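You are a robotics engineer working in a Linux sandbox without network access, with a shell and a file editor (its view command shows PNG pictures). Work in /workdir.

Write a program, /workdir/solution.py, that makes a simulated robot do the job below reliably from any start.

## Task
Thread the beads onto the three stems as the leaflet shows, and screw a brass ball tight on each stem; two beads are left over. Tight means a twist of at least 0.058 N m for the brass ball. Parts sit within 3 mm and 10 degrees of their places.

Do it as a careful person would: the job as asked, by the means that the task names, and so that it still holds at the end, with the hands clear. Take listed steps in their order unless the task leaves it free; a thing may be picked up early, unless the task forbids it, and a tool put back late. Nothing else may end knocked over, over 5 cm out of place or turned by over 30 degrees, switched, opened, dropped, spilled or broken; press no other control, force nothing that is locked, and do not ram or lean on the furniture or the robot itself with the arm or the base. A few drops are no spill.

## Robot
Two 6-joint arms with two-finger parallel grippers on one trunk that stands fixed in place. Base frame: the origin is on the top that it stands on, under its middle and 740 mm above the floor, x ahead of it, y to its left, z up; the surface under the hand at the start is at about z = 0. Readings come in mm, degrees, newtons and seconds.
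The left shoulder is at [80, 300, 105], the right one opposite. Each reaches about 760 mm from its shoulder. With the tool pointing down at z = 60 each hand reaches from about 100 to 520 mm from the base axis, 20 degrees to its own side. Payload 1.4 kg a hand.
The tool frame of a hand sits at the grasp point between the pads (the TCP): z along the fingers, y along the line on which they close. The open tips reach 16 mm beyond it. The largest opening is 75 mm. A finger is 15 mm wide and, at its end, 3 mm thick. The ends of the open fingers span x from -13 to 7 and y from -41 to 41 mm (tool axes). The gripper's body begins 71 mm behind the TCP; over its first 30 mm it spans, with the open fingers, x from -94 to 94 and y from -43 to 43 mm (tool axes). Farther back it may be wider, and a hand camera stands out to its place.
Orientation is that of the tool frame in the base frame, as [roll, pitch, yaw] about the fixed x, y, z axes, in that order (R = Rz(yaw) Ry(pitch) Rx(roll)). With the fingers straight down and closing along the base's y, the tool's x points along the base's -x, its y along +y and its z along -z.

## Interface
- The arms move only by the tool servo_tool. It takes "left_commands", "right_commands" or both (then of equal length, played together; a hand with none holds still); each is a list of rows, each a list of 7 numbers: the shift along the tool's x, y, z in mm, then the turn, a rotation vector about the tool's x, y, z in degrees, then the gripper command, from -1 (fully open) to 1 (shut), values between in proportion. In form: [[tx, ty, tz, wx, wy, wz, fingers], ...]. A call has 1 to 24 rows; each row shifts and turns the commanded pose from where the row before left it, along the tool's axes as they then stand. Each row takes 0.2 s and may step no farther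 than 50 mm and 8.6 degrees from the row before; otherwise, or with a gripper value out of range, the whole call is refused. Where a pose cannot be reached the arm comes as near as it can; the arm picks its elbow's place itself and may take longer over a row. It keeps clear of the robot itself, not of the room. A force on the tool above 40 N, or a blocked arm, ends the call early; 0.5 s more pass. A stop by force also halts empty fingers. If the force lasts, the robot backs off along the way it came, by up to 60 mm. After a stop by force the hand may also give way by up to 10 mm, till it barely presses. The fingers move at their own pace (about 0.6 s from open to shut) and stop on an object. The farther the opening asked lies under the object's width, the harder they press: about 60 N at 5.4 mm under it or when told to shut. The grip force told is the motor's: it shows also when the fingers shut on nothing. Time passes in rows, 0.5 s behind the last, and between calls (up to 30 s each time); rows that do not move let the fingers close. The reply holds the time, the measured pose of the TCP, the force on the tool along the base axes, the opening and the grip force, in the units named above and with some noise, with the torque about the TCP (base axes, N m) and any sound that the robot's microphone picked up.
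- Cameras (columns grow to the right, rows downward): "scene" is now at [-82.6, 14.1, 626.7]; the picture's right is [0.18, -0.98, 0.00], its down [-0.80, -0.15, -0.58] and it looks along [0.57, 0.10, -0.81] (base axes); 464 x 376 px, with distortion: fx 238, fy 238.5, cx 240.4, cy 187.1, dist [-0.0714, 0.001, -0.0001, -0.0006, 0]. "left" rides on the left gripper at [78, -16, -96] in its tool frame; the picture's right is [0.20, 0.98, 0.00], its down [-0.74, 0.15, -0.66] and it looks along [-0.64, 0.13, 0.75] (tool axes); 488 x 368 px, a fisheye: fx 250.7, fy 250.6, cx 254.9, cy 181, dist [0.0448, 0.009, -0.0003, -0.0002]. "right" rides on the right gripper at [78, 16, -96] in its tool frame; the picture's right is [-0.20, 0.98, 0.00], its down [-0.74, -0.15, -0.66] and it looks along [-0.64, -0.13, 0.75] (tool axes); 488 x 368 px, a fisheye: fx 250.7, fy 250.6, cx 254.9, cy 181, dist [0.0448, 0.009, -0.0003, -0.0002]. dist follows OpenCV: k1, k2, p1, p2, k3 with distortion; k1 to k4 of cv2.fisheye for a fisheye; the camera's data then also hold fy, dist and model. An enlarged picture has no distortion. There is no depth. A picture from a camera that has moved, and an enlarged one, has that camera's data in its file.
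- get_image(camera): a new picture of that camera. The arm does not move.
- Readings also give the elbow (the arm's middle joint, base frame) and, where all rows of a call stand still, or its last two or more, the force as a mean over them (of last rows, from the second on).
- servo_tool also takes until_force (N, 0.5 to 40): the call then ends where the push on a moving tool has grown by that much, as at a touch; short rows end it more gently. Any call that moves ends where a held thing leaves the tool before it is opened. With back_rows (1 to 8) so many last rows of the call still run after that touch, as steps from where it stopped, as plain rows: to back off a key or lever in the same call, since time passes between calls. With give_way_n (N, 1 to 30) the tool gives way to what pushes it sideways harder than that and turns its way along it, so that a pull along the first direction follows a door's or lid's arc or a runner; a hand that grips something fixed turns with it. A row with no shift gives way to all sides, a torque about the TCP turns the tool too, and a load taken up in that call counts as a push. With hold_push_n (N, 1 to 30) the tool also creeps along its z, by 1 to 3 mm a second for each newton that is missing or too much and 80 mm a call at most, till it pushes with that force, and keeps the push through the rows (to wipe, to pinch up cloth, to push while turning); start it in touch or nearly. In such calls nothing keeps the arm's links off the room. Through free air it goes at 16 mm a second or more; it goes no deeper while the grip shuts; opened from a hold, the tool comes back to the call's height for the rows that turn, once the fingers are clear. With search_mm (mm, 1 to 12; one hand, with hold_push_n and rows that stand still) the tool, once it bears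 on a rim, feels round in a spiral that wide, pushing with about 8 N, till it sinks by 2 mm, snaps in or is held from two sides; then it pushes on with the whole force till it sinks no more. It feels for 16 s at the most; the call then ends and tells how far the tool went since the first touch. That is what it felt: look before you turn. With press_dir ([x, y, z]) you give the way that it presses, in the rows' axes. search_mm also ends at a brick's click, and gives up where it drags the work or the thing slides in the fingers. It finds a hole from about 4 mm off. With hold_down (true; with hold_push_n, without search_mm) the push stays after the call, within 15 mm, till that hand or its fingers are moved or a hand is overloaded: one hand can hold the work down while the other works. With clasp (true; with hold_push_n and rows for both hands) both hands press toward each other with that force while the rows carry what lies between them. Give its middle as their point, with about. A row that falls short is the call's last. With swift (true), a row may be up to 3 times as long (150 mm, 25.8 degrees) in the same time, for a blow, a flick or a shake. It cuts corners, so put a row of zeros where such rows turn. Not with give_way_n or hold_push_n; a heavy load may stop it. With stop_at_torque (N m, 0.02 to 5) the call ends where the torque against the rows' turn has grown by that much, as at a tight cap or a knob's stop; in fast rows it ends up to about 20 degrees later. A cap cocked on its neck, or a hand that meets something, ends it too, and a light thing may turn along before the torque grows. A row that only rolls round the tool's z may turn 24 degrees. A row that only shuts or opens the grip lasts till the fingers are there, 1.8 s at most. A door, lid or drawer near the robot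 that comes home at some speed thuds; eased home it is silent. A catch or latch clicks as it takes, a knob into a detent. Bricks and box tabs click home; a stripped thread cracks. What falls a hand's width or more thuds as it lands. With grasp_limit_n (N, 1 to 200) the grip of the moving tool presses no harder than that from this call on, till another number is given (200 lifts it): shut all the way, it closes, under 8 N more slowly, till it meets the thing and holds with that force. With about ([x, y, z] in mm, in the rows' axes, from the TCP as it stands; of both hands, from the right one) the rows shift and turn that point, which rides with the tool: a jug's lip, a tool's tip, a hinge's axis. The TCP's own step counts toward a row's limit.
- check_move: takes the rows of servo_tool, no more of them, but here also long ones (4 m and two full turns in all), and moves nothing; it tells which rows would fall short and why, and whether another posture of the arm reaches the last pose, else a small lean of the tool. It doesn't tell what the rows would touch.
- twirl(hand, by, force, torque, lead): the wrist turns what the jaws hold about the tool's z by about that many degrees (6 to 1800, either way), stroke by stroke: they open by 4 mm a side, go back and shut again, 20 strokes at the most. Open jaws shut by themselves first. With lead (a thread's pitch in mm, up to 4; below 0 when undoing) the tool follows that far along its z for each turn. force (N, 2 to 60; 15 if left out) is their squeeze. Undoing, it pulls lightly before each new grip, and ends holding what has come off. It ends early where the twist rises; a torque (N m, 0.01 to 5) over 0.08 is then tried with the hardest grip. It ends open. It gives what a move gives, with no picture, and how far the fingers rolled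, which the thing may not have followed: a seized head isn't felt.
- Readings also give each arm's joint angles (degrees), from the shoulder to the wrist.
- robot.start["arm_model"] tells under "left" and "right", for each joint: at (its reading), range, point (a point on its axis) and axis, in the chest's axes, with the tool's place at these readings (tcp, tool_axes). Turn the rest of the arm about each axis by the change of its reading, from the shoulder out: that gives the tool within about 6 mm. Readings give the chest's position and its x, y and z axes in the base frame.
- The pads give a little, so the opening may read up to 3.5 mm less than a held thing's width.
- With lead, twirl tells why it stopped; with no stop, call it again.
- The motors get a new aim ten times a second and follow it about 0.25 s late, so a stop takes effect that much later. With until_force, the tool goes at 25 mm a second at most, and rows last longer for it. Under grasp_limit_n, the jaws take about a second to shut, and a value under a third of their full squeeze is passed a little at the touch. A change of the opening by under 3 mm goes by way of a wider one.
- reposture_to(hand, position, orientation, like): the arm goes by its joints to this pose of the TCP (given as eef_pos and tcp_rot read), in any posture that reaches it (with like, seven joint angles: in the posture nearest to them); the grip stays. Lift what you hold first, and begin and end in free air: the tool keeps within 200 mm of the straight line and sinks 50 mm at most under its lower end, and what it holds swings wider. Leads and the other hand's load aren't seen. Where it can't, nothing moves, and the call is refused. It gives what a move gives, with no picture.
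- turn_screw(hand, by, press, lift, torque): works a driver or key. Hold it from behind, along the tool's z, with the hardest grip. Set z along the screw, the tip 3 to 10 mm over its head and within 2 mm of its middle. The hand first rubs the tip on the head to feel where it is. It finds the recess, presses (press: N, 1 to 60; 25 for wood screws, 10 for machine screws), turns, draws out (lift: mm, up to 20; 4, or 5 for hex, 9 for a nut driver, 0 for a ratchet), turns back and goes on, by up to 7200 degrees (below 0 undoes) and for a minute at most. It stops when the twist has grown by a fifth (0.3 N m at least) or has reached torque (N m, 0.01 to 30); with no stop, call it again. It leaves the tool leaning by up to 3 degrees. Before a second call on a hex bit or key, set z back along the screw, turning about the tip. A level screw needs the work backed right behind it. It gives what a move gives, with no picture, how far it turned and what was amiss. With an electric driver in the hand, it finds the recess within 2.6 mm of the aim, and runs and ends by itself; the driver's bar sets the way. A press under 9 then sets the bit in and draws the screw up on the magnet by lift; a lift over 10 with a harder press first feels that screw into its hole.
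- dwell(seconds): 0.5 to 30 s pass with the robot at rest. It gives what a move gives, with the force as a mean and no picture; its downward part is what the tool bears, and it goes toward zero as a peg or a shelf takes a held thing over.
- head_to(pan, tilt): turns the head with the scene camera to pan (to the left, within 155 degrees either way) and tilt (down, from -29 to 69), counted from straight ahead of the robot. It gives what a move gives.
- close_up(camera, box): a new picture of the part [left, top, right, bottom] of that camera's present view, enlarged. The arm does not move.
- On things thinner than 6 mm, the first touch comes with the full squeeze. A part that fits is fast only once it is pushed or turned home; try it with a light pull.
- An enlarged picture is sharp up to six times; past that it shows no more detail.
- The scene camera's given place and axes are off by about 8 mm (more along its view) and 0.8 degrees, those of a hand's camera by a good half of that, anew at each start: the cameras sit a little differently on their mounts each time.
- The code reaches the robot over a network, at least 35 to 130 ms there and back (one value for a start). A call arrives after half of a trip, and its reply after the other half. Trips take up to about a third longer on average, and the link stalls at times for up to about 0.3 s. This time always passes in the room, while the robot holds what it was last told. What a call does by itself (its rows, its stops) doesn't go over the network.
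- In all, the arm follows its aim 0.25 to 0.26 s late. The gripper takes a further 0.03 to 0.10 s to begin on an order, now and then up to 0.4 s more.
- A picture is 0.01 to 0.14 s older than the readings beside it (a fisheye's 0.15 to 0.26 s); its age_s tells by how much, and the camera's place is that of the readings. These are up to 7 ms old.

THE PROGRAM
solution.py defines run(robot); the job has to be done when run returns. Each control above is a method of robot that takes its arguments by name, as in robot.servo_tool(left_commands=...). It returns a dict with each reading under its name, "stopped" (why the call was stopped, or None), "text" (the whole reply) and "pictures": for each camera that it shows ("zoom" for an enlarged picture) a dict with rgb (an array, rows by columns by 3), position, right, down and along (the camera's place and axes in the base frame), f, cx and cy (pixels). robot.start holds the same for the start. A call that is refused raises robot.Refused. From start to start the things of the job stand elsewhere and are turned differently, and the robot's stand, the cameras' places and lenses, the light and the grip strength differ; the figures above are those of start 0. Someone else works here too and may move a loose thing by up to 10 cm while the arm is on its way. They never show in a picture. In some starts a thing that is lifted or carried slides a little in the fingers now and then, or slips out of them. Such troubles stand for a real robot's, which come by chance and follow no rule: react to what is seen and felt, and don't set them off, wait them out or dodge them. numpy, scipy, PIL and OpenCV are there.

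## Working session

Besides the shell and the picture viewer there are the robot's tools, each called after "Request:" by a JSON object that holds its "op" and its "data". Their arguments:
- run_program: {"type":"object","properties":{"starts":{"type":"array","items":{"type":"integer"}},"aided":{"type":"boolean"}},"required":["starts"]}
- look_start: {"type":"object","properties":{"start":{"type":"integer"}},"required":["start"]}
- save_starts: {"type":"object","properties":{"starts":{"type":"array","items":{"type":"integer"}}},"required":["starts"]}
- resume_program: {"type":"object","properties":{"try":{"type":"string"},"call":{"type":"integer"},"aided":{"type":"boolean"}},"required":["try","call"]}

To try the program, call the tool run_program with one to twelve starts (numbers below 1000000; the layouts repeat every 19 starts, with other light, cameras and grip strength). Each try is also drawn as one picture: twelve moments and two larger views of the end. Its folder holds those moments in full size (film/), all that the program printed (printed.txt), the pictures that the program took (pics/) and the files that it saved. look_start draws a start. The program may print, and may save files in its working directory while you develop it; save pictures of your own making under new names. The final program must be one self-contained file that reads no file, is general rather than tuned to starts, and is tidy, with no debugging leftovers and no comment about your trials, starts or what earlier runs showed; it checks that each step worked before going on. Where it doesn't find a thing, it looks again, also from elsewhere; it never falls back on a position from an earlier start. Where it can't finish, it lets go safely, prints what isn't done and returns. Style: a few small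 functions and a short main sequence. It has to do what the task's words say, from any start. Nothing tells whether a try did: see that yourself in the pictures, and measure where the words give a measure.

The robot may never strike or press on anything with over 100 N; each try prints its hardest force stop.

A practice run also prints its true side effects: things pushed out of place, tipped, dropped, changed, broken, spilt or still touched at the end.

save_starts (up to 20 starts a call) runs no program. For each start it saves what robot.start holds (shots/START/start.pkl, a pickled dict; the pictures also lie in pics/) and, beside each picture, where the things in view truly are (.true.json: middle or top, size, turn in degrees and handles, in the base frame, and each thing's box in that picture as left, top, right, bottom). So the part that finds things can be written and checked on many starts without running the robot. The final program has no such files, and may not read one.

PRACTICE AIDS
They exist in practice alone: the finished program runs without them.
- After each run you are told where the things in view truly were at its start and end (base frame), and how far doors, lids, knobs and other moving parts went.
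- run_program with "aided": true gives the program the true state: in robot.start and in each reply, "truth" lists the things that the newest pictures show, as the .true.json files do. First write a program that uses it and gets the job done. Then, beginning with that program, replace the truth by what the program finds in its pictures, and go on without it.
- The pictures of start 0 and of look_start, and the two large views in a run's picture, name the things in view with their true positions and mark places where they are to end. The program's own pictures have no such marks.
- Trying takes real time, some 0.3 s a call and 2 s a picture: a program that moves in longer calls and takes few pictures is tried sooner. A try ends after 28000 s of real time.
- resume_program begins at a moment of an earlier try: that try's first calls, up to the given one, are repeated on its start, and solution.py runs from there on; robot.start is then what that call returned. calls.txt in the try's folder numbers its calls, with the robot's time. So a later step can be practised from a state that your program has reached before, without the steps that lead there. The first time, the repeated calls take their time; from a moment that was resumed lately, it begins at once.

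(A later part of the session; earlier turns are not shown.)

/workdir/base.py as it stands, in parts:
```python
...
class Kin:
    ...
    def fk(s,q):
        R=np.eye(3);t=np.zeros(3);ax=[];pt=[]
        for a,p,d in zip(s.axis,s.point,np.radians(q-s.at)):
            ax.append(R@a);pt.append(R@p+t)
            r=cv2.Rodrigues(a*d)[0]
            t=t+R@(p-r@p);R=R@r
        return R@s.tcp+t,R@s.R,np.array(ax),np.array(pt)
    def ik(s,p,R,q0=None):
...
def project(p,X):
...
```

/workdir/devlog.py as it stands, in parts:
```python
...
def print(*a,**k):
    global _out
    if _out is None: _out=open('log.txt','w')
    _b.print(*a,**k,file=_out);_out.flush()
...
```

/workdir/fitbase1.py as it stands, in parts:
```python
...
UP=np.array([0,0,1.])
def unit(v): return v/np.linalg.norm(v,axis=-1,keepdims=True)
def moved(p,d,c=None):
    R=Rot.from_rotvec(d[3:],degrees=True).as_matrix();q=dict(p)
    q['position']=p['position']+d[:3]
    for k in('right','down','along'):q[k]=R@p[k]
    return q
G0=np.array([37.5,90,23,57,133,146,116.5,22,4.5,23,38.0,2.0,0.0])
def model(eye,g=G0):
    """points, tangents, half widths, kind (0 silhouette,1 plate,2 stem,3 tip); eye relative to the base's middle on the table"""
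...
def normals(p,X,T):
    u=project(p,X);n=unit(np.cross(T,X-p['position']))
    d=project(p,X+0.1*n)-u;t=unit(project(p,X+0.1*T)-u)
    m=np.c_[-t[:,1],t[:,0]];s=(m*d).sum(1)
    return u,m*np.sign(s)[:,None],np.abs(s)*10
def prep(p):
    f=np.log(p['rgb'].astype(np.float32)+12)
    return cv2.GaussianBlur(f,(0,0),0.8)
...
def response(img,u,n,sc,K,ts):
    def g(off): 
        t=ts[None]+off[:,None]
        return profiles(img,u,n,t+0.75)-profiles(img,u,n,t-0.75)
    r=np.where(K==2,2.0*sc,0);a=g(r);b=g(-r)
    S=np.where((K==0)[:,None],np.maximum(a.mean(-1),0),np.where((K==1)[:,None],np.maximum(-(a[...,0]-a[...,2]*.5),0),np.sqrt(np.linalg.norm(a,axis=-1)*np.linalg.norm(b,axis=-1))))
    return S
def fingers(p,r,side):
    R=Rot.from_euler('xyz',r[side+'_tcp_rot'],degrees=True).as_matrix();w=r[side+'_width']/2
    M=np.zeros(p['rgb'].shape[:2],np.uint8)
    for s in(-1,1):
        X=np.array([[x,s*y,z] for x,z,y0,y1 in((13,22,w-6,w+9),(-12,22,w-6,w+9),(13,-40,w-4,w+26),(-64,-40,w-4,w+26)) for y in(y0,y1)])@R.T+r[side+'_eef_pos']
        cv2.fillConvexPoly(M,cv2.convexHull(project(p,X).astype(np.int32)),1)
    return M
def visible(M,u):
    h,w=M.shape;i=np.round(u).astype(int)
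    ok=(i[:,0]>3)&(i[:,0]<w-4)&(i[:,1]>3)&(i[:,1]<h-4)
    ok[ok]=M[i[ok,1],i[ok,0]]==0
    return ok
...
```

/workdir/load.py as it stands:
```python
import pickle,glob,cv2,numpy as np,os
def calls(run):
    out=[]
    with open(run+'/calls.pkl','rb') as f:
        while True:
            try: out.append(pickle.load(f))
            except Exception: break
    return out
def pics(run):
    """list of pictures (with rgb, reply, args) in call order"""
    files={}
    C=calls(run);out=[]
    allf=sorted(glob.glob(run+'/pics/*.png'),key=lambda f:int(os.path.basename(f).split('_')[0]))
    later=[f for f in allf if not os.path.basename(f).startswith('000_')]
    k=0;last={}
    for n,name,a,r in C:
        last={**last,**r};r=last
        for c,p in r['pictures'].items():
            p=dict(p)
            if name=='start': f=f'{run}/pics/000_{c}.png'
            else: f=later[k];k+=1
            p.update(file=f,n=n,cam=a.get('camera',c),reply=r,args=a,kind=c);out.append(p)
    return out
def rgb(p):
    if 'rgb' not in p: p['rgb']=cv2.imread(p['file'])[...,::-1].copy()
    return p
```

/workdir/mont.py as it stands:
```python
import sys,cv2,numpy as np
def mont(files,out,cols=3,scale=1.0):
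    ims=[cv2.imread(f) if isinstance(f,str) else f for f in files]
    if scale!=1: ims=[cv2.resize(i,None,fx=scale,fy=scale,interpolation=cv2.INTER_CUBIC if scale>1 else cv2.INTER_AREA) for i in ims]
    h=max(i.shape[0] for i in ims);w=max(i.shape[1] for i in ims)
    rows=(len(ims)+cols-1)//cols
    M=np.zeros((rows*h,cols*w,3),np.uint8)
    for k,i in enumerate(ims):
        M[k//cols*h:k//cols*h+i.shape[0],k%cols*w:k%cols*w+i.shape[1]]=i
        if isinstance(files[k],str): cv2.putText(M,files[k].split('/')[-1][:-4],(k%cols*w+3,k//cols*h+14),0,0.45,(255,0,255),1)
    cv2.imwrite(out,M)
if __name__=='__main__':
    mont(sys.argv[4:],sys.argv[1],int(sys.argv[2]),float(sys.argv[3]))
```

View /workdir/v/base21.png

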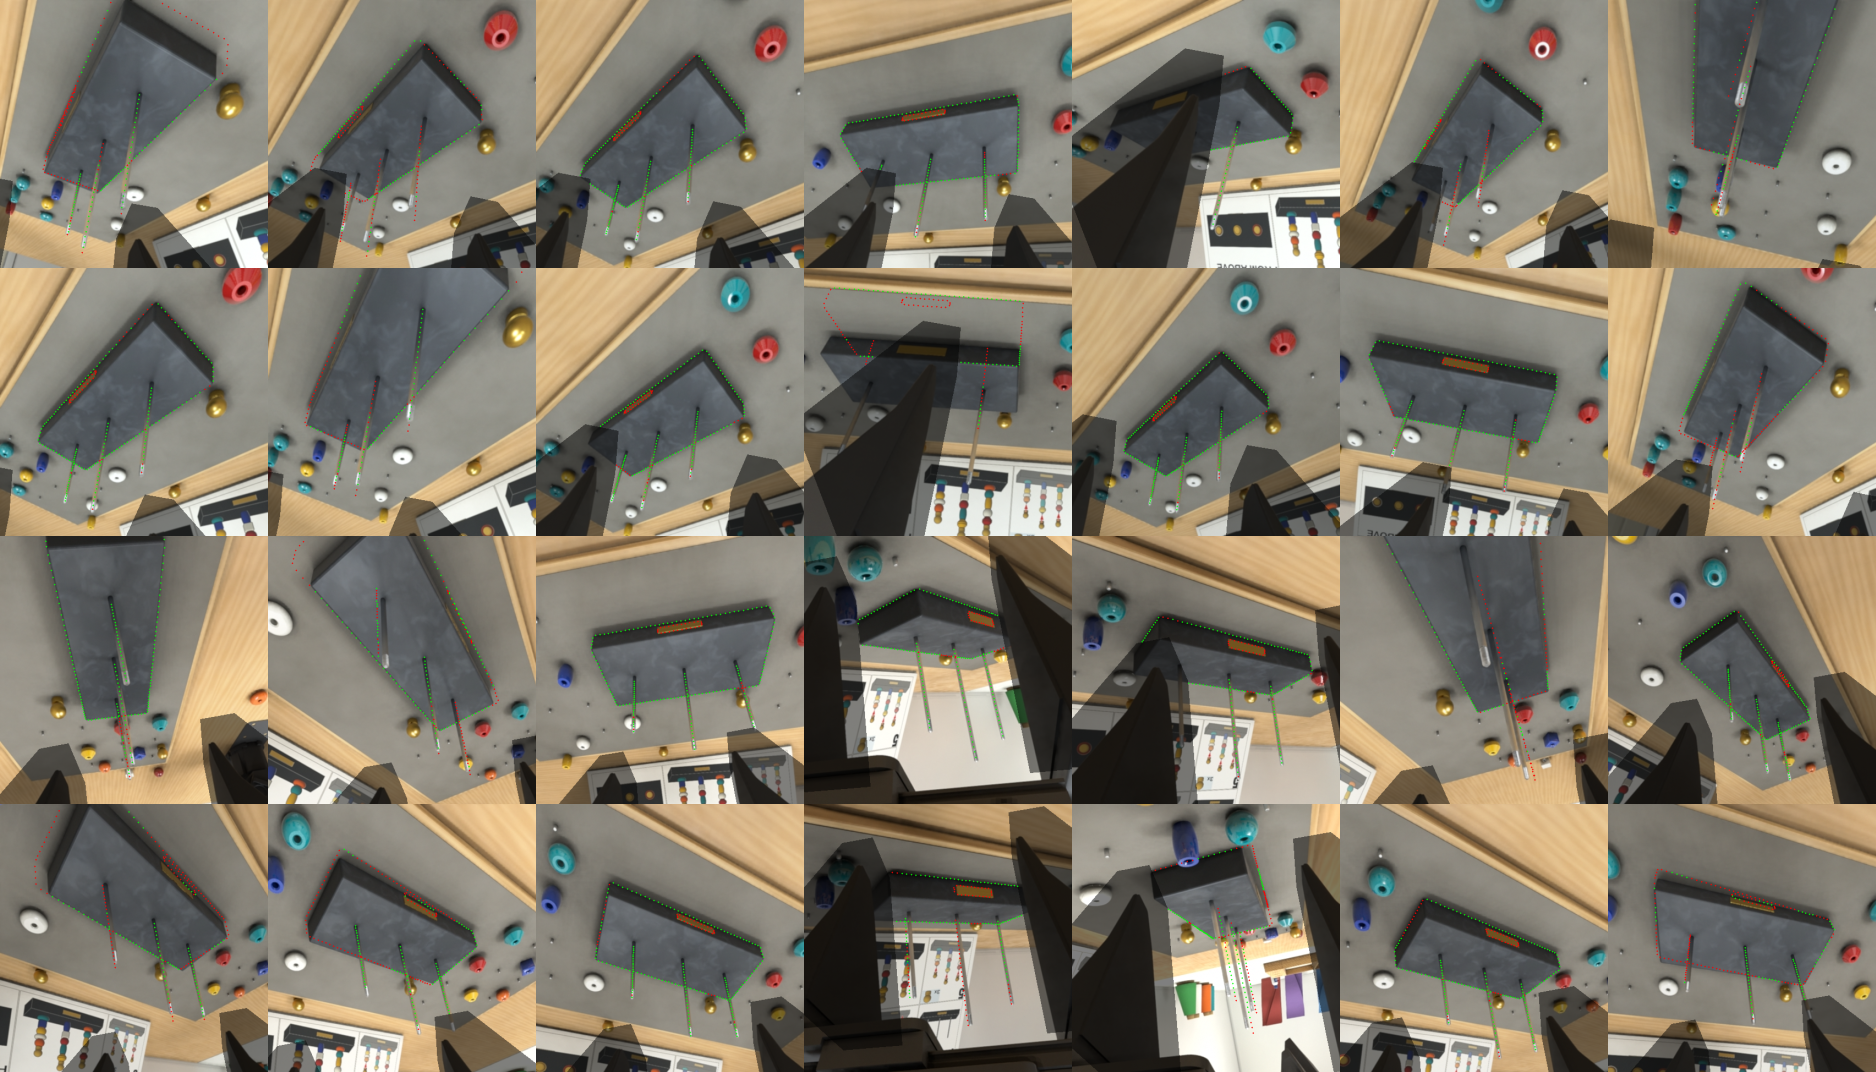

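```bash
cd /workdir; cat > fitbase2.py <<'E'
from fitbase1 import *
import fitbase1
from scipy.sparse import lil_matrix
out=pickle.load(open('basefits.pkl','rb'))
V=[[rgb(p),d,m,B] for r in out.values() for p,d,m,B in r if ((np.abs(m['e'])<1)&(m['w']>0.3)).sum()/m['ok'].sum()>0.72]
print(len(V));g=G0.copy();g[7:11]=[22.5,5,23,38]
free=[2,3,7,8,9,10,12]
for it,reach in enumerate((6,4,3,2,2)):
    for v in V:
        p,d,m,B=v;img=prep(p);q=moved(p,d);eye=q['position']-B;X,T,K=model(eye,g);X=X+B
        u,n,sc=normals(q,X,T);ts=np.arange(-reach,reach+.01,.25)
        S=response(img,u,n,sc,K,ts);i=S.argmax(1);s=S.max(1)
        ok=visible(fingers(p,p['reply'],p['cam']),u)&(i>0)&(i<len(ts)-1);w=ok*np.minimum(s/0.08,1)
        v[2]=dict(U=u+n*ts[i][:,None],n=n,w=w,eye=eye,K=K,X=X)
    def r1(v,d,g):
        p,_,m,B=v;return ((project(moved(p,d),model(m['eye'],g)[0]+B)-m['U'])*m['n']).sum(1)*m['w']
    for k in range(2):
        H=0;b=0;st=[]
        for v in V:
            r=r1(v,v[1],g);W=1/np.sqrt(1+(r/(reach/5))**2)
            Jd=np.array([(r1(v,v[1]+e*1e-3,g)-r)/1e-3 for e in np.eye(6)]).T*W[:,None]
            Jg=np.array([(r1(v,v[1],g+e*1e-3)-r)/1e-3 for e in np.eye(13)[free]]).T*W[:,None]
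            Pi=np.linalg.pinv(Jd);Q=Jg-Jd@(Pi@Jg);H=H+Q.T@Q;b=b+Q.T@(r*W);st.append((Pi,Jg,r*W))
        dg=-np.linalg.solve(H,b);g[free]+=dg
        for v,(Pi,Jg,r) in zip(V,st): v[1]=v[1]-Pi@(r+Jg@dg)
    print(g)
R=np.concatenate([np.c_[r1(v,v[1],g),v[2]['K'],v[2]['w'],v[2]['X']-v[3]] for v in V]);R=R[R[:,2]>0.5]
for name,m in dict(bottom=(R[:,1]==0)&(R[:,5]<12.5),top=(R[:,1]==0)&(R[:,5]>33.5),plate=R[:,1]==1,stem=R[:,1]==2).items(): print(name,m.sum(),np.median(R[m,0]),np.median(np.abs(R[m,0])))
E
python3 fitbase2.py
```

```text
83
[ 37.5   90.    22.92  56.09 133.   146.   116.5   17.82   4.72  17.15  37.65   2.     2.27]
[ 37.5   90.    22.88  56.05 133.   146.   116.5   17.65   2.14  14.4   37.7    2.     2.42]
[ 37.5   90.    22.88  56.04 133.   146.   116.5   18.18   2.14  14.65  37.85   2.     2.43]
[ 37.5   90.    22.87  56.03 133.   146.   116.5   18.45   2.12  14.67  37.87   2.     2.45]
[ 37.5   90.    22.87  56.03 133.   146.   116.5   18.67   2.12  14.67  37.87   2.     2.46]
bottom 3579 -0.00023249234359422853 0.017619837928386964
top 4555 -0.0009775637094168305 0.015402239657376034
plate 1282 0.000460796897725949 0.23913527488295572
stem 5398 0.000556693842284909 0.014621007602759865
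```

```bash
cd /workdir; cat >> fitbase2.py <<'E'
pickle.dump(([[{k:x for k,x in v[0].items() if k!='rgb'}]+v[1:] for v in V],g),open('basefits2.pkl','wb'))
rows=[]
for y,z in((56,133),(0,146),(-56,116.5)):
    S=[]
    for p,d,m,B in V:
        q=moved(p,d);tip=B+[0,y,z];v=unit(tip-q['position']);side=unit(np.cross(v,UP))
        u=project(q,tip)
        if not visible(fingers(p,p['reply'],p['cam']),u[None])[0]: continue
        a,b=np.meshgrid(np.arange(-5,5,1/12),np.arange(5,-15,-1/12))
        U=project(q,tip+a[...,None]*side+b[...,None]*UP).astype(np.float32)
        im=cv2.remap(p['rgb'][...,::-1],U[...,0],U[...,1],cv2.INTER_CUBIC)
        for t in range(0,20,5): im[t*12,:8]=(0,0,255)
        im[60,:25]=(0,255,0);im[:8,60]=(0,255,0)
        S.append((abs(v[2]),im))
    S.sort(key=lambda s:s[0]);rows+= [s[1] for s in S[:12]]
mont(rows,'v/a.png',12)
E
python3 fitbase2.py | tail -1
cat > kinfit.py <<'E'
from fitbase1 import *
from base import Kin
V,g=pickle.load(open('basefits2.pkl','rb'))
for run in sorted(glob.glob('runs/009*')):
  st=calls(run)[0][3]
  for side in('left','right'):
    K=Kin(st['arm_model'][side]);D=[]
    for p,d,m,B in V:
        if not p['file'].startswith(run) or p['cam']!=side: continue
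        r=p['reply'];P=np.array(r[side+'_eef_pos']);R=Rot.from_euler('xyz',r[side+'_tcp_rot'],degrees=True).as_matrix()
        q=K.ik(P,R,np.array(r[side+'_joint angles'])[[0,1,3,4,5,6]])[0];_,_,ax,pt=K.fk(q)
        c=p['position']
        J=np.vstack([np.cross(ax,c-pt).T*np.pi/180,ax.T])
        Mo=np.block([[R,np.zeros((3,3))],[np.zeros((3,3)),R]])
        masses=[((pt[1]+pt[2])/2,1.0,2),((pt[2]+pt[3])/2,1.0,3),(pt[4],0.4,4),(P-110*R[:,2]-44*R[:,0],0.8,6)]
        tau=np.array([sum(np.cross(x-pt[j],[0,0,-w*9.81e-3])@ax[j] for x,w,n in masses if j<n) for j in range(6)])
        D.append((J,Mo,tau,d))
    W=np.array([1,1,1,4,4,4.])
    for name,fn,pr in(('mount',lambda J,Mo,tau:Mo,[4]*3+[.5]*3),('off',lambda J,Mo,tau:np.c_[J,Mo],[2]*6+[4]*3+[.5]*3),('sag',lambda J,Mo,tau:np.c_[J,Mo,(J*tau)[:,1:5]],[2]*6+[4]*3+[.5]*3+[1]*4)):
        A=np.vstack([fn(J,Mo,tau)*W[:,None] for J,Mo,tau,d in D]);b=np.concatenate([d*W for *_,d in D])
        x=np.linalg.solve(A.T@A+np.diag(0.3/np.array(pr)**2),A.T@b);e=(b-A@x).reshape(-1,6)/W
        print(run[-2:],side,len(D),name,'rms',e.std(0),x if name!='mount' else '')
E
python3 kinfit.py
```

```text
stem 5398 0.000556693842284909 0.014621007602759865
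19 left 12 mount rms [1.54 1.13 3.81 0.5  0.41 0.2 ] 
19 left 12 off rms [1.14 0.83 3.58 0.47 0.27 0.18] [ 0.71  0.01 -0.08  0.    0.91  0.66  2.92  0.07  0.82 -0.09  0.44 -0.02]
19 left 12 sag rms [1.17 0.75 3.44 0.45 0.28 0.19] [ 0.8   0.28  3.07 -0.99  0.69  0.67  2.2   0.75  0.32 -0.33  0.11 -0.04 -0.04 -0.64  1.87  1.98]
19 right 11 mount rms [0.65 1.05 1.44 0.43 0.54 0.15] 
19 right 11 off rms [0.85 0.84 1.55 0.18 0.09 0.15] [ 0.13 -1.11  0.09 -0.67 -0.38  1.09 -0.88  5.7   0.37  0.28 -0.22 -0.11]
19 right 11 sag rms [0.77 0.84 0.9  0.16 0.08 0.15] [ 0.28 -1.76  2.29 -1.23 -0.28  1.21 -1.3   5.15  2.71  0.25 -0.22 -0.08  0.14 -0.55  1.47  1.08]
21 left 7 mount rms [4.43 2.03 1.21 1.25 0.15 0.1 ] 
21 left 7 off rms [0.82 1.13 0.94 0.19 0.23 0.16] [-2.27  0.15 -0.4   2.42 -2.08  3.02  6.26  1.28  9.16  0.37  0.1  -0.26]
21 left 7 sag rms [0.74 0.95 0.8  0.23 0.18 0.16] [-2.25  0.32  0.63  1.71 -2.18  3.01  6.54  1.48 10.28  0.26  0.02 -0.26 -0.02 -0.3   1.78  0.62]
21 right 7 mount rms [2.92 1.82 1.54 1.37 0.88 0.35] 
21 right 7 off rms [1.18 1.42 1.27 0.22 0.18 0.25] [-1.19  1.05 -0.36  2.03 -1.09  1.48  7.92  2.   -5.05 -0.6  -0.05  0.08]
21 right 7 sag rms [1.24 1.35 1.19 0.17 0.14 0.23] [-1.21  1.24 -2.91  2.4  -1.08  1.48  8.18  2.12 -2.9  -0.61 -0.43  0.08  0.01  0.42  0.52  2.07]
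24 left 12 mount rms [0.99 1.23 4.01 0.67 0.49 0.28] 
24 left 12 off rms [0.92 1.3  3.84 0.64 0.36 0.28] [-0.2   0.03 -0.32  1.03  0.43  0.7  -3.52 -3.05  3.    0.23  0.34  0.05]
24 left 12 sag rms [0.99 1.62 3.47 0.51 0.26 0.26] [-0.18 -0.31  3.72 -1.05  0.41  0.7  -4.77 -2.79  3.58  0.19 -0.1   0.05  0.06 -0.85  4.02  1.49]
24 right 13 mount rms [1.12 2.84 3.91 0.95 0.52 0.26] 
24 right 13 off rms [0.81 2.63 3.53 0.7  0.31 0.26] [ 0.84 -0.41  2.26 -2.06  1.66  1.37  1.45 -0.57 -5.98  1.04 -0.56  0.08]
24 right 13 sag rms [0.84 2.66 3.47 0.69 0.3  0.29] [ 0.84 -0.57  3.97 -2.43  1.71  1.38  1.41 -0.53 -6.82  1.   -0.34  0.08  0.01 -0.32  0.12 -1.34]
25 left 9 mount rms [0.5  0.85 0.88 0.16 0.18 0.16] 
25 left 9 off rms [0.33 0.42 0.61 0.17 0.07 0.13] [ 0.36 -0.26  1.16 -0.71  0.45  1.88 -2.38 -4.85 -0.8  -0.3  -0.5   0.06]
25 left 9 sag rms [0.34 0.42 0.6  0.15 0.08 0.09] [ 0.35 -0.21 -0.64 -0.61  0.5   1.88 -2.51 -4.92 -0.3  -0.25 -0.67  0.06  0.    0.37  0.14  1.12]
25 right 12 mount rms [1.78 1.41 2.47 0.34 1.11 0.16] 
25 right 12 off rms [0.55 1.01 1.93 0.34 0.17 0.17] [ 0.31  0.78  0.04  1.66  1.65 -1.83 -2.5  -4.01  0.92  0.1   0.59  0.05]
25 right 12 sag rms [0.56 1.05 1.77 0.29 0.14 0.17] [ 0.34  1.19 -3.48  2.36  1.63 -1.79 -2.47 -4.23  2.18  0.15  0.17  0.06 -0.04  0.65 -0.19  2.52]
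```

View /workdir/v/a.png

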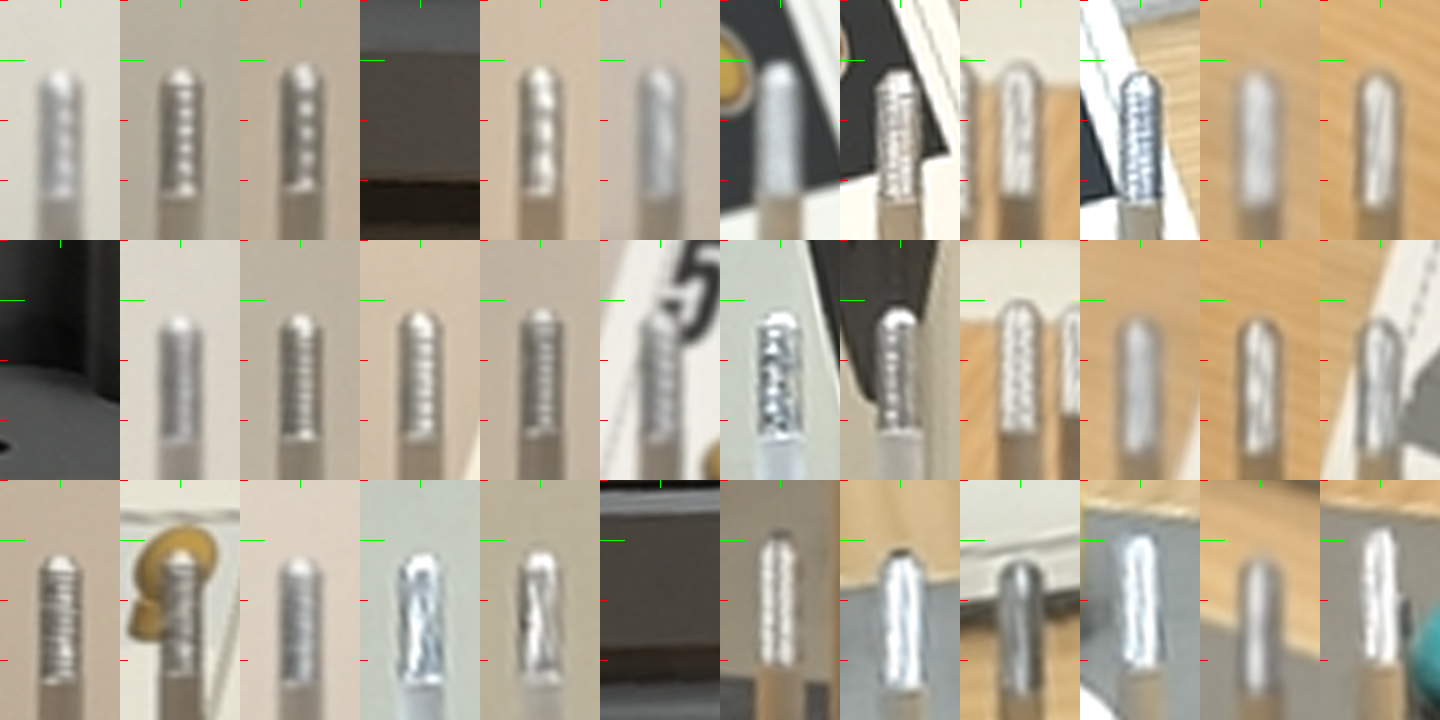

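```bash
cd /workdir; mkdir -p src; cat > src/a_geom.py <<'E'
import itertools

import cv2
import numpy as np
from scipy.spatial.transform import Rotation

X_AXIS, Y_AXIS, UP = np.eye(3)


def unit(v):
    return v / np.maximum(np.linalg.norm(v, axis=-1, keepdims=True), 1e-9)


def turn(degrees):
    """Rotation matrix of a rotation vector in degrees."""
    return cv2.Rodrigues(np.radians(np.asarray(degrees, float)))[0]


def frame(position=(0, 0, 0), rotation=np.eye(3)):
    pose = np.eye(4)
    pose[:3, :3], pose[:3, 3] = rotation, position
    return pose


def apply(pose, points):
    return np.asarray(points) @ pose[:3, :3].T + pose[:3, 3]


def shifted(pose, by):
    return frame(pose[:3, 3] + by, pose[:3, :3])


def rotvec(rotation):
    return Rotation.from_matrix(rotation).as_rotvec(degrees=True)


def angle(a, b):
    return np.degrees(np.arccos(np.clip(unit(a) @ unit(b), -1, 1)))


def swing(a, b):
    """The shortest rotation that takes direction a to direction b."""
    return turn(unit(np.cross(a, b) + [1e-7, 0, 0]) * angle(a, b))


def lathe(profile, n=48):
    """Points of a solid of revolution about z; profile holds (radius, z) pairs."""
    a = np.linspace(0, 2 * np.pi, n, endpoint=False)
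    return np.vstack([np.c_[r * np.cos(a), r * np.sin(a), np.full(n, z)] for r, z in profile])


def arc(radius, height, start=-90, stop=90, n=25, centre=(0, 0)):
    a = np.radians(np.linspace(start, stop, n))
    return np.c_[radius * np.cos(a), height * np.sin(a)] + centre


def rounded(corners, radius):
    ball = lathe(arc(radius, radius, n=7), 12)
    return (np.asarray(corners, float)[:, None] + ball).reshape(-1, 3)


def box(x, y, z):
    return np.array(list(itertools.product(x, y, z)), float)


def jacobian(function, x, step=1e-3):
    y = function(x)
    return y, np.column_stack([(function(x + step * e) - y) / step for e in np.eye(len(x))])

E
cat > src/b_track.py <<'E'

def camera_pose(picture):
    axes = np.column_stack([picture["right"], picture["down"], picture["along"]])
    return frame(picture["position"], Rotation.from_matrix(axes).as_matrix())


def project(picture, points):
    """Pixels of points that are given in the camera's frame."""
    x, y, z = np.moveaxis(np.asarray(points, float), -1, 0)
    side = np.maximum(np.hypot(x, y), 1e-9)
    if picture.get("model") == "fisheye":
        a = np.arctan2(side, z)
        scale = a * np.polyval([*picture["dist"][::-1], 1], a * a) / side
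    else:
        z = np.maximum(z, 1)
        k1, k2 = picture.get("dist", (0, 0))[:2]
        scale = np.polyval([k2, k1, 1], np.minimum(side / z, 1.6) ** 2) / z
    return np.stack([picture["cx"] + picture["f"] * x * scale,
                     picture["cy"] + picture.get("fy", picture["f"]) * y * scale], -1)


def sample(image, pixels):
    pixels = pixels.astype(np.float32)
    return cv2.remap(image, pixels[..., 0], pixels[..., 1], cv2.INTER_LINEAR, borderMode=cv2.BORDER_REPLICATE)


def log_colours(picture, blur=0.8):
    return cv2.GaussianBlur(np.log(picture["rgb"].astype(np.float32) + 12), (0, 0), blur)


def cover(picture, solids):
    """Mask of the pixels that these convex solids (points in the camera's frame) take up."""
    mask = np.zeros(picture["rgb"].shape[:2], np.uint8)
    for points in solids:
        cv2.fillConvexPoly(mask, cv2.convexHull(np.clip(project(picture, points), -9000, 9000).astype(np.int32)), 1)
    return mask


def outline(picture, points, pose, hidden, spacing):
    """Visible samples along a convex solid's silhouette: their places on it, pixels and outward normals."""
    pixels = project(picture, apply(pose, points))
    a = cv2.convexHull(pixels.astype(np.float32), returnPoints=False).ravel()
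    b = np.roll(a, -1)
    sides = pixels[b] - pixels[a]
    lengths = np.linalg.norm(sides, axis=1)
    ends = np.cumsum(lengths)
    at = np.arange(spacing / 2, ends[-1], max(spacing, ends[-1] / 400))
    k = np.searchsorted(ends, at)
    places = points[b[k]] + ((ends[k] - at) / lengths[k])[:, None] * (points[a[k]] - points[b[k]])
    pixels = project(picture, apply(pose, places))
    column, row = np.round(pixels).astype(int).T
    seen = (column > 2) & (row > 2) & (column < hidden.shape[1] - 3) & (row < hidden.shape[0] - 3)
    seen[seen] = hidden[row[seen], column[seen]] == 0
    return places[seen], pixels[seen], unit(sides[k] @ [[0, -1], [1, 0]])[seen]


def edge_strength(image, pixels, normals, offsets, step):
    """How clear an edge lies at these offsets along the normals; step(inside, outside) rates two colours."""
    def colours(shift):
        line = pixels[:, None] + normals[:, None] * (offsets + shift)[:, None]
        along = (normals @ [[0, 1], [-1, 0]])[:, None]
        return sum(sample(image, line + s * along) for s in (-2, 0, 2)) / 3
    return step(colours(-0.75), colours(0.75))


def darker(inside, outside):
    return np.maximum((outside - inside).mean(-1), 0)


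def differs(inside, outside):
    return np.linalg.norm(outside - inside, axis=-1) * 0.6


def best_guess(strength, offsets, slopes, spread):
    """Annealed random search for the change of state that lays most samples on edges."""
    rng = np.random.default_rng(0)
    mean, rows = np.zeros(len(spread)), np.arange(len(strength))
    for _ in range(8):
        guesses = rng.multivariate_normal(mean, spread, 500, method="eigh")
        moves = guesses @ slopes.T
        width = max(0.25 * np.median(moves.std(0)) / (offsets[1] - offsets[0]), 0.5)
        soft = cv2.GaussianBlur(strength, (0, 1), width)
        scores = soft[rows, np.clip(np.searchsorted(offsets, moves), 0, len(offsets) - 1)].sum(1)
        best = guesses[np.argsort(-scores)[:40]]
        mean, spread = best.mean(0), 0.8 * np.cov(best.T) + 0.2 * spread
    return mean


def track(picture, solids, place, state, spread, reaches, spacing=5):
    """Fit a state so that the silhouettes of solids lie on the picture's edges.

    solids holds (points, step) pairs; place(state) gives their poses in the camera's frame and
    hide(state) a mask for each. state and spread are the prior's mean and covariance.
    Returns the new state, its covariance and, for each solid, the share of its outline that was found.
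    """
    image, start, stiffness = log_colours(picture), state, np.linalg.inv(spread)
    for reach in reaches:
        poses, masks = place(state, True)
        lines = [outline(picture, s[0], p, m, spacing) for s, p, m in zip(solids, poses, masks)]
        owner = np.concatenate([np.full(len(line[0]), i) for i, line in enumerate(lines)])
        if len(owner) < 10:
            return start, spread, np.zeros(len(solids))
        pixels, normals = (np.vstack([line[k] for line in lines]) for k in (1, 2))
        offsets = np.arange(-reach, reach + 0.01, 0.25 if reach < 10 else 0.5)
        strength = np.vstack([edge_strength(image, *line[1:], offsets, s[1]) for s, line in zip(solids, lines) if len(line[0])])

        def moves(x):
            now = np.vstack([project(picture, apply(p, line[0])) for p, line in zip(place(x, False), lines)])
            return ((now - pixels) * normals).sum(1)
        slopes = jacobian(moves, state)[1]
        if reach > 4:
            limit = np.linalg.inv(stiffness + slopes.T @ slopes / len(slopes) * (3 / reach) ** 2)
            state = state + best_guess(np.float32(strength / (strength + 0.08)), offsets, slopes, limit)
            continue
        peak = np.clip(strength.argmax(1), 1, len(offsets) - 2)
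        before, top, after = (strength[np.arange(len(peak)), peak + k] for k in (-1, 0, 1))
        found = offsets[peak] + 0.125 * np.clip((after - before) / np.maximum(2 * top - before - after, 1e-6), -1, 1)
        trust = (top >= np.maximum(before, after)) * np.minimum(top / 0.06, 1) ** 2
        change = np.zeros(len(state))
        for _ in range(6):
            misfit = found - slopes @ change
            weights = trust / (1 + (misfit / (0.25 * reach)) ** 2)
            information = stiffness + slopes.T * weights @ slopes
            change = np.linalg.solve(information, slopes.T @ (weights * found) - stiffness @ (state - start))
        state = state + change
    good = (np.abs(misfit) < 1.2) * (trust > 0.1)
    if DEBUG is not None: DEBUG[:] = [pixels + normals * (slopes @ change)[:, None], good]  #DEV
    return state, np.linalg.inv(information), np.array([good[owner == i].mean() if (owner == i).any() else 0 for i in range(len(solids))])
DEBUG = []  #DEV

E
cat > t_cal.py <<'E'
from load import *
from mont import mont
import sys,time
exec(open('src/a_geom.py').read()+open('src/b_track.py').read())
np.set_printoptions(precision=2,suppress=True,linewidth=220)
inv=np.linalg.inv
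STEMS=[(56,133.5),(0,146),(-56,116.5)]
SLAB=rounded(box((-35.1,35.1),(-87.6,87.6),(14.4,33.6)),2.4)
RODS=[lathe([(1.9,36),(1.9,z-1.5),(0.6,z)],16)+[0,y,0] for y,z in STEMS]
def fingers(w,m=4): 
    return [np.array([[x,s*y,z] for x,z,y0,y1 in((7+m,16+m,w/2-m,w/2+3+m),(-6-m,16+m,w/2-m,w/2+3+m),(7+m,-40,w/2-m,w/2+19+m),(-58-m,-40,w/2-m,w/2+19+m)) for y in(y0,y1)]) for s in(-1,1)]
class K:
    def __init__(s,st,side):
        m=st['arm_model'][side];use=[0,1,3,4,5,6];chest=np.array([0,0,105.])
        s.at=np.array(m['at'])[use]; s.axis=unit(np.array(m['axis'])[use]);s.point=np.array(m['point'])[use]+chest
        s.tcp=frame(np.array(m['tcp'])+chest,Rotation.from_matrix(np.array(m['tool_axes']).T).as_matrix())
        s.side=side;s.mount=inv(s.read(st))@camera_pose(st['pictures'][side])
    def read(s,r): return frame(r[s.side+'_eef_pos'],Rotation.from_euler('xyz',r[s.side+'_tcp_rot'],degrees=True).as_matrix())
    def fk(s,q):
        T=np.eye(4);ax=[];pt=[]
        for a,p,d in zip(s.axis,s.point,q-s.at):
            ax.append(T[:3,:3]@a);pt.append(apply(T,p));r=turn(a*d);T=T@frame(p-r@p,r)
        return T@s.tcp,np.array(ax),np.array(pt)
    def ik(s,G,q):
        for i in range(5):
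            T,ax,pt=s.fk(q);e=np.r_[G[:3,3]-T[:3,3],rotvec(G[:3,:3]@T[:3,:3].T)]
            q=q+np.linalg.solve(np.vstack([np.cross(ax,T[:3,3]-pt).T*np.pi/180,ax.T]),e)
        return q
    def tau(s,q):
        T,ax,pt=s.fk(q)
        masses=[((pt[1]+pt[2])/2,1.0,2),((pt[2]+pt[3])/2,1.0,3),(pt[4],0.4,4),(apply(T,[-44,0,-110]),0.8,6)]
        return np.array([sum(np.cross(x-pt[j],[0,0,-w*9.81e-3])@ax[j] for x,w,n in masses if j<n) for j in range(6)])
PLAY=float(sys.argv[1]);SAG=float(sys.argv[2])
ALL=[]
for run in sorted(glob.glob('runs/009*')):
  st=calls(run)[0][3];V=[]
  B=np.array(eval(open(run+'/log.txt').readline())['centre']);B[2]=0
  for side in('left','right'):
    k=K(st,side);sig=np.r_[[2]*6,[4]*3,[.5]*3,[1,1,1],np.array([.2,.3,1.5,1.5])*SAG,[PLAY]*6];x=np.zeros(len(sig));P=np.diag(sig**2)
    E=[]
    PP=[p for p in pics(run) if p['kind']=='zoom' and p['cam']==side]
    PP=PP[1:3]+PP[:1]+PP[3:]
    for p in PP:
        rgb(p);r=p['reply'];q=k.ik(k.read(r),np.array(r[side+'_joint angles'])[[0,1,3,4,5,6]]);tau=k.tau(q)
        def cam(x): return shifted(k.fk(q+x[:6]+x[19:]+tau*np.r_[0,x[15:19],0])[0],x[12:15])@k.mount@frame(x[6:9],turn(x[9:12]))
        def place(x,masks):
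            T=inv(cam(x))@frame(B)
            if not masks: return [T]*4
            M=cover(p,[apply(inv(k.mount@frame(x[6:9],turn(x[9:12]))),f) for f in fingers(r[side+'_width'])])
            return [T]*4,[M]*4
        x[19:]=0;P[19:]=0;P[:,19:]=0;P[19:,19:]=np.eye(6)*PLAY**2
        t=time.time()
        x1,P1,sh=track(p,[(SLAB,darker)]+[(r_,differs) for r_ in RODS],place,x,P,(70,25,8,3,2) if not E else (20,8,3,2))
        tip=apply(inv(cam(x1)),B+[0,0,146])-apply(inv(cam(x)),B+[0,0,146])
        ok=sh[0]>0.7
        if ok: E.append(np.r_[cam(x1)[:3,:3]@tip,rotvec(cam(x1)[:3,:3]@cam(x)[:3,:3].T)]);x,P=x1,P1
        if len(sys.argv)>3 and sys.argv[3] in run: print(sh,E[-1] if ok else 'X',round(time.time()-t,2))
        im=p['rgb'][...,::-1].copy()
        for u,gd in zip(*DEBUG): cv2.circle(im,tuple(np.round(u).astype(int)),1,(0,255,0) if gd else (0,0,255),-1)
        V.append(im)
    print(run[-2:],side,len(E),np.sqrt(np.mean(np.square(E[5:]),0)),x[:19]);ALL+=E[5:]
  mont(V,f'v/base{run[-2:]}.png',7,0.55)
print(np.sqrt(np.mean(np.square(ALL),0)),np.median(np.abs(ALL),0))
E
python3 t_cal.py 0.15 1 21; python3 t_cal.py 0.15 0.01 | tail -1; python3 t_cal.py 0.3 1 | tail -1
```

```text
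19 left 12 [1.01 0.83 1.8  0.24 0.16 0.11] [ 0.52 -0.07 -0.17 -0.17  0.75  0.37 -0.23 -1.41 -2.69  0.31  0.18  0.14 -0.63  0.09 -0.34  0.01  0.12 -0.23 -0.01]
19 right 14 [0.79 1.3  0.53 0.15 0.1  0.21] [ 0.5  -1.99  0.48 -1.7  -0.19  1.36  4.47  2.95  1.84 -0.04 -0.18 -0.24 -1.34 -1.06 -0.47  0.15  0.06  0.74  1.71]
[0.97 0.9  0.86 0.89] [  0.99 -11.24  10.99  -0.93   4.26   4.49] 0.15
[0.99 0.89 0.91 0.88] [ 0.98 -0.67  0.07 -0.02 -0.01 -0.12] 0.08
[0.79 0.91 0.82 0.82] [ 1.39  1.94  1.18  0.27  0.53 -0.24] 0.09
[0.96 0.84 0.86 0.95] [0.28 1.3  1.4  0.23 0.42 0.02] 0.08
[0.96 0.99 0.   0.  ] [-2.04  0.77 -0.    0.09  0.08  0.01] 0.06
[0.79 0.88 0.89 0.9 ] [-1.58 -0.8  -0.06  0.   -0.16  0.29] 0.08
[0.75 0.64 0.83 0.24] [ 2.25 -0.65  0.16  0.47  0.28 -0.02] 0.1
[0.97 0.89 0.82 0.93] [ 0.85 -1.33 -0.24 -0.01  0.07 -0.07] 0.09
[0.61 0.9  0.85 0.88] X 0.09
[0.97 0.85 0.82 0.9 ] [-0.07 -0.12  0.06  0.   -0.04 -0.11] 0.08
[0.87 1.   0.   0.  ] [-0.13 -0.31  2.01  0.32  0.38  0.02] 0.06
[0.97 0.88 0.82 0.88] [ 0.58 -1.14 -0.38  0.09 -0.08  0.05] 0.08
[0.97 0.92 0.93 0.8 ] [ 0.8   1.58  0.51 -0.17  0.26 -0.26] 0.09
[0.64 0.91 0.87 0.88] X 0.08
21 left 12 [1.15 0.98 0.8  0.23 0.22 0.16] [-1.76 -0.03  0.47  1.47 -2.17  3.42  2.55 -5.4   3.28  0.05  0.09 -0.34  1.8   1.39 -0.49 -0.02  0.01  0.66  0.8 ]
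[0.71 0.95 0.92 0.98] [12.53 15.44  4.33 -1.19  3.92 -1.86] 0.15
[0.98 0.7  0.9  0.88] [  1.18 -11.69   0.67   0.61  -0.38  -0.06] 0.08
[0.98 0.73 0.8  0.96] [-0.57  1.83 -2.18 -0.1   0.14 -0.44] 0.09
[0.91 0.99 0.97 0.99] [-1.06  1.94  1.67 -0.12  0.22  0.  ] 0.08
[0.95 0.91 0.9  1.  ] [ 1.36  0.31  3.3  -0.45  0.28  0.28] 0.08
[0.78 0.7  0.92 0.96] [ 1.48 -1.34 -1.37  0.06  0.    0.19] 0.1
[0.93 0.9  0.92 0.95] [-0.78  0.37 -0.11  0.02 -0.1  -0.17] 0.08
[0.97 0.89 0.82 0.94] [-0.18 -1.65  0.21  0.12 -0.18  0.31] 0.09
[0.96 0.98 0.84 0.87] [ 1.81 -3.8  -1.97  0.33 -0.21  0.61] 0.09
[0.85 0.84 0.9  0.86] [-0.02 -0.44  0.71 -0.06 -0.01 -0.04] 0.08
[0.94 0.97 0.96 0.95] [-0.41  0.96  2.13 -0.33  0.12 -0.09] 0.08
[0.69 0.98 0.93 0.93] X 0.09
[0.97 0.88 0.8  0.91] [ 0.83 -0.33 -0.26  0.   -0.03  0.2 ] 0.08
[0.97 0.93 0.87 0.84] [ 1.2  -2.19  0.44  0.04 -0.05  0.2 ] 0.08
21 right 13 [1.03 1.77 1.18 0.18 0.11 0.28] [-0.54  1.19 -0.29  1.65 -1.03  2.03  1.53 -0.18 -8.78 -0.03  0.45  0.44  1.94 -2.43  0.28 -0.03  0.07  0.37  1.15]
24 left 12 [1.03 0.86 2.17 0.33 0.18 0.21] [-0.07  0.19 -0.49  0.29  0.09  0.72 -3.42  3.53  3.4  -0.04  0.07  0.13 -0.22  0.38 -0.2  -0.    0.18  0.14 -0.15]
24 right 13 [0.86 0.47 0.75 0.12 0.21 0.2 ] [ 1.13 -0.34  0.62 -0.9   2.    1.61 -2.07  0.77 -1.35 -0.54 -0.58 -0.33 -0.83  0.83 -0.2   0.    0.05  0.28  1.27]
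25 left 12 [0.37 0.78 0.53 0.24 0.1  0.14] [ 0.13 -0.34  0.25 -0.21  0.48  1.75 -5.9   0.2   1.29 -0.39 -0.07  0.06 -0.22  0.07 -0.14  0.03  0.04  0.34  1.12]
25 right 14 [1.02 1.1  1.98 0.25 0.15 0.13] [ 0.2   1.34 -1.29  1.9   1.65 -1.79 -2.9   2.37  2.37  0.08 -0.05 -0.08  1.6   0.21 -0.16 -0.06  0.23  0.18  1.55]
[0.93 1.09 1.37 0.22 0.16 0.19] [0.65 0.69 0.58 0.11 0.08 0.13]
[1.03 1.07 1.38 0.21 0.15 0.19] [0.84 0.67 0.69 0.12 0.09 0.13]
[1.   1.21 1.48 0.24 0.19 0.2 ] [0.78 0.79 0.74 0.12 0.13 0.13]
```

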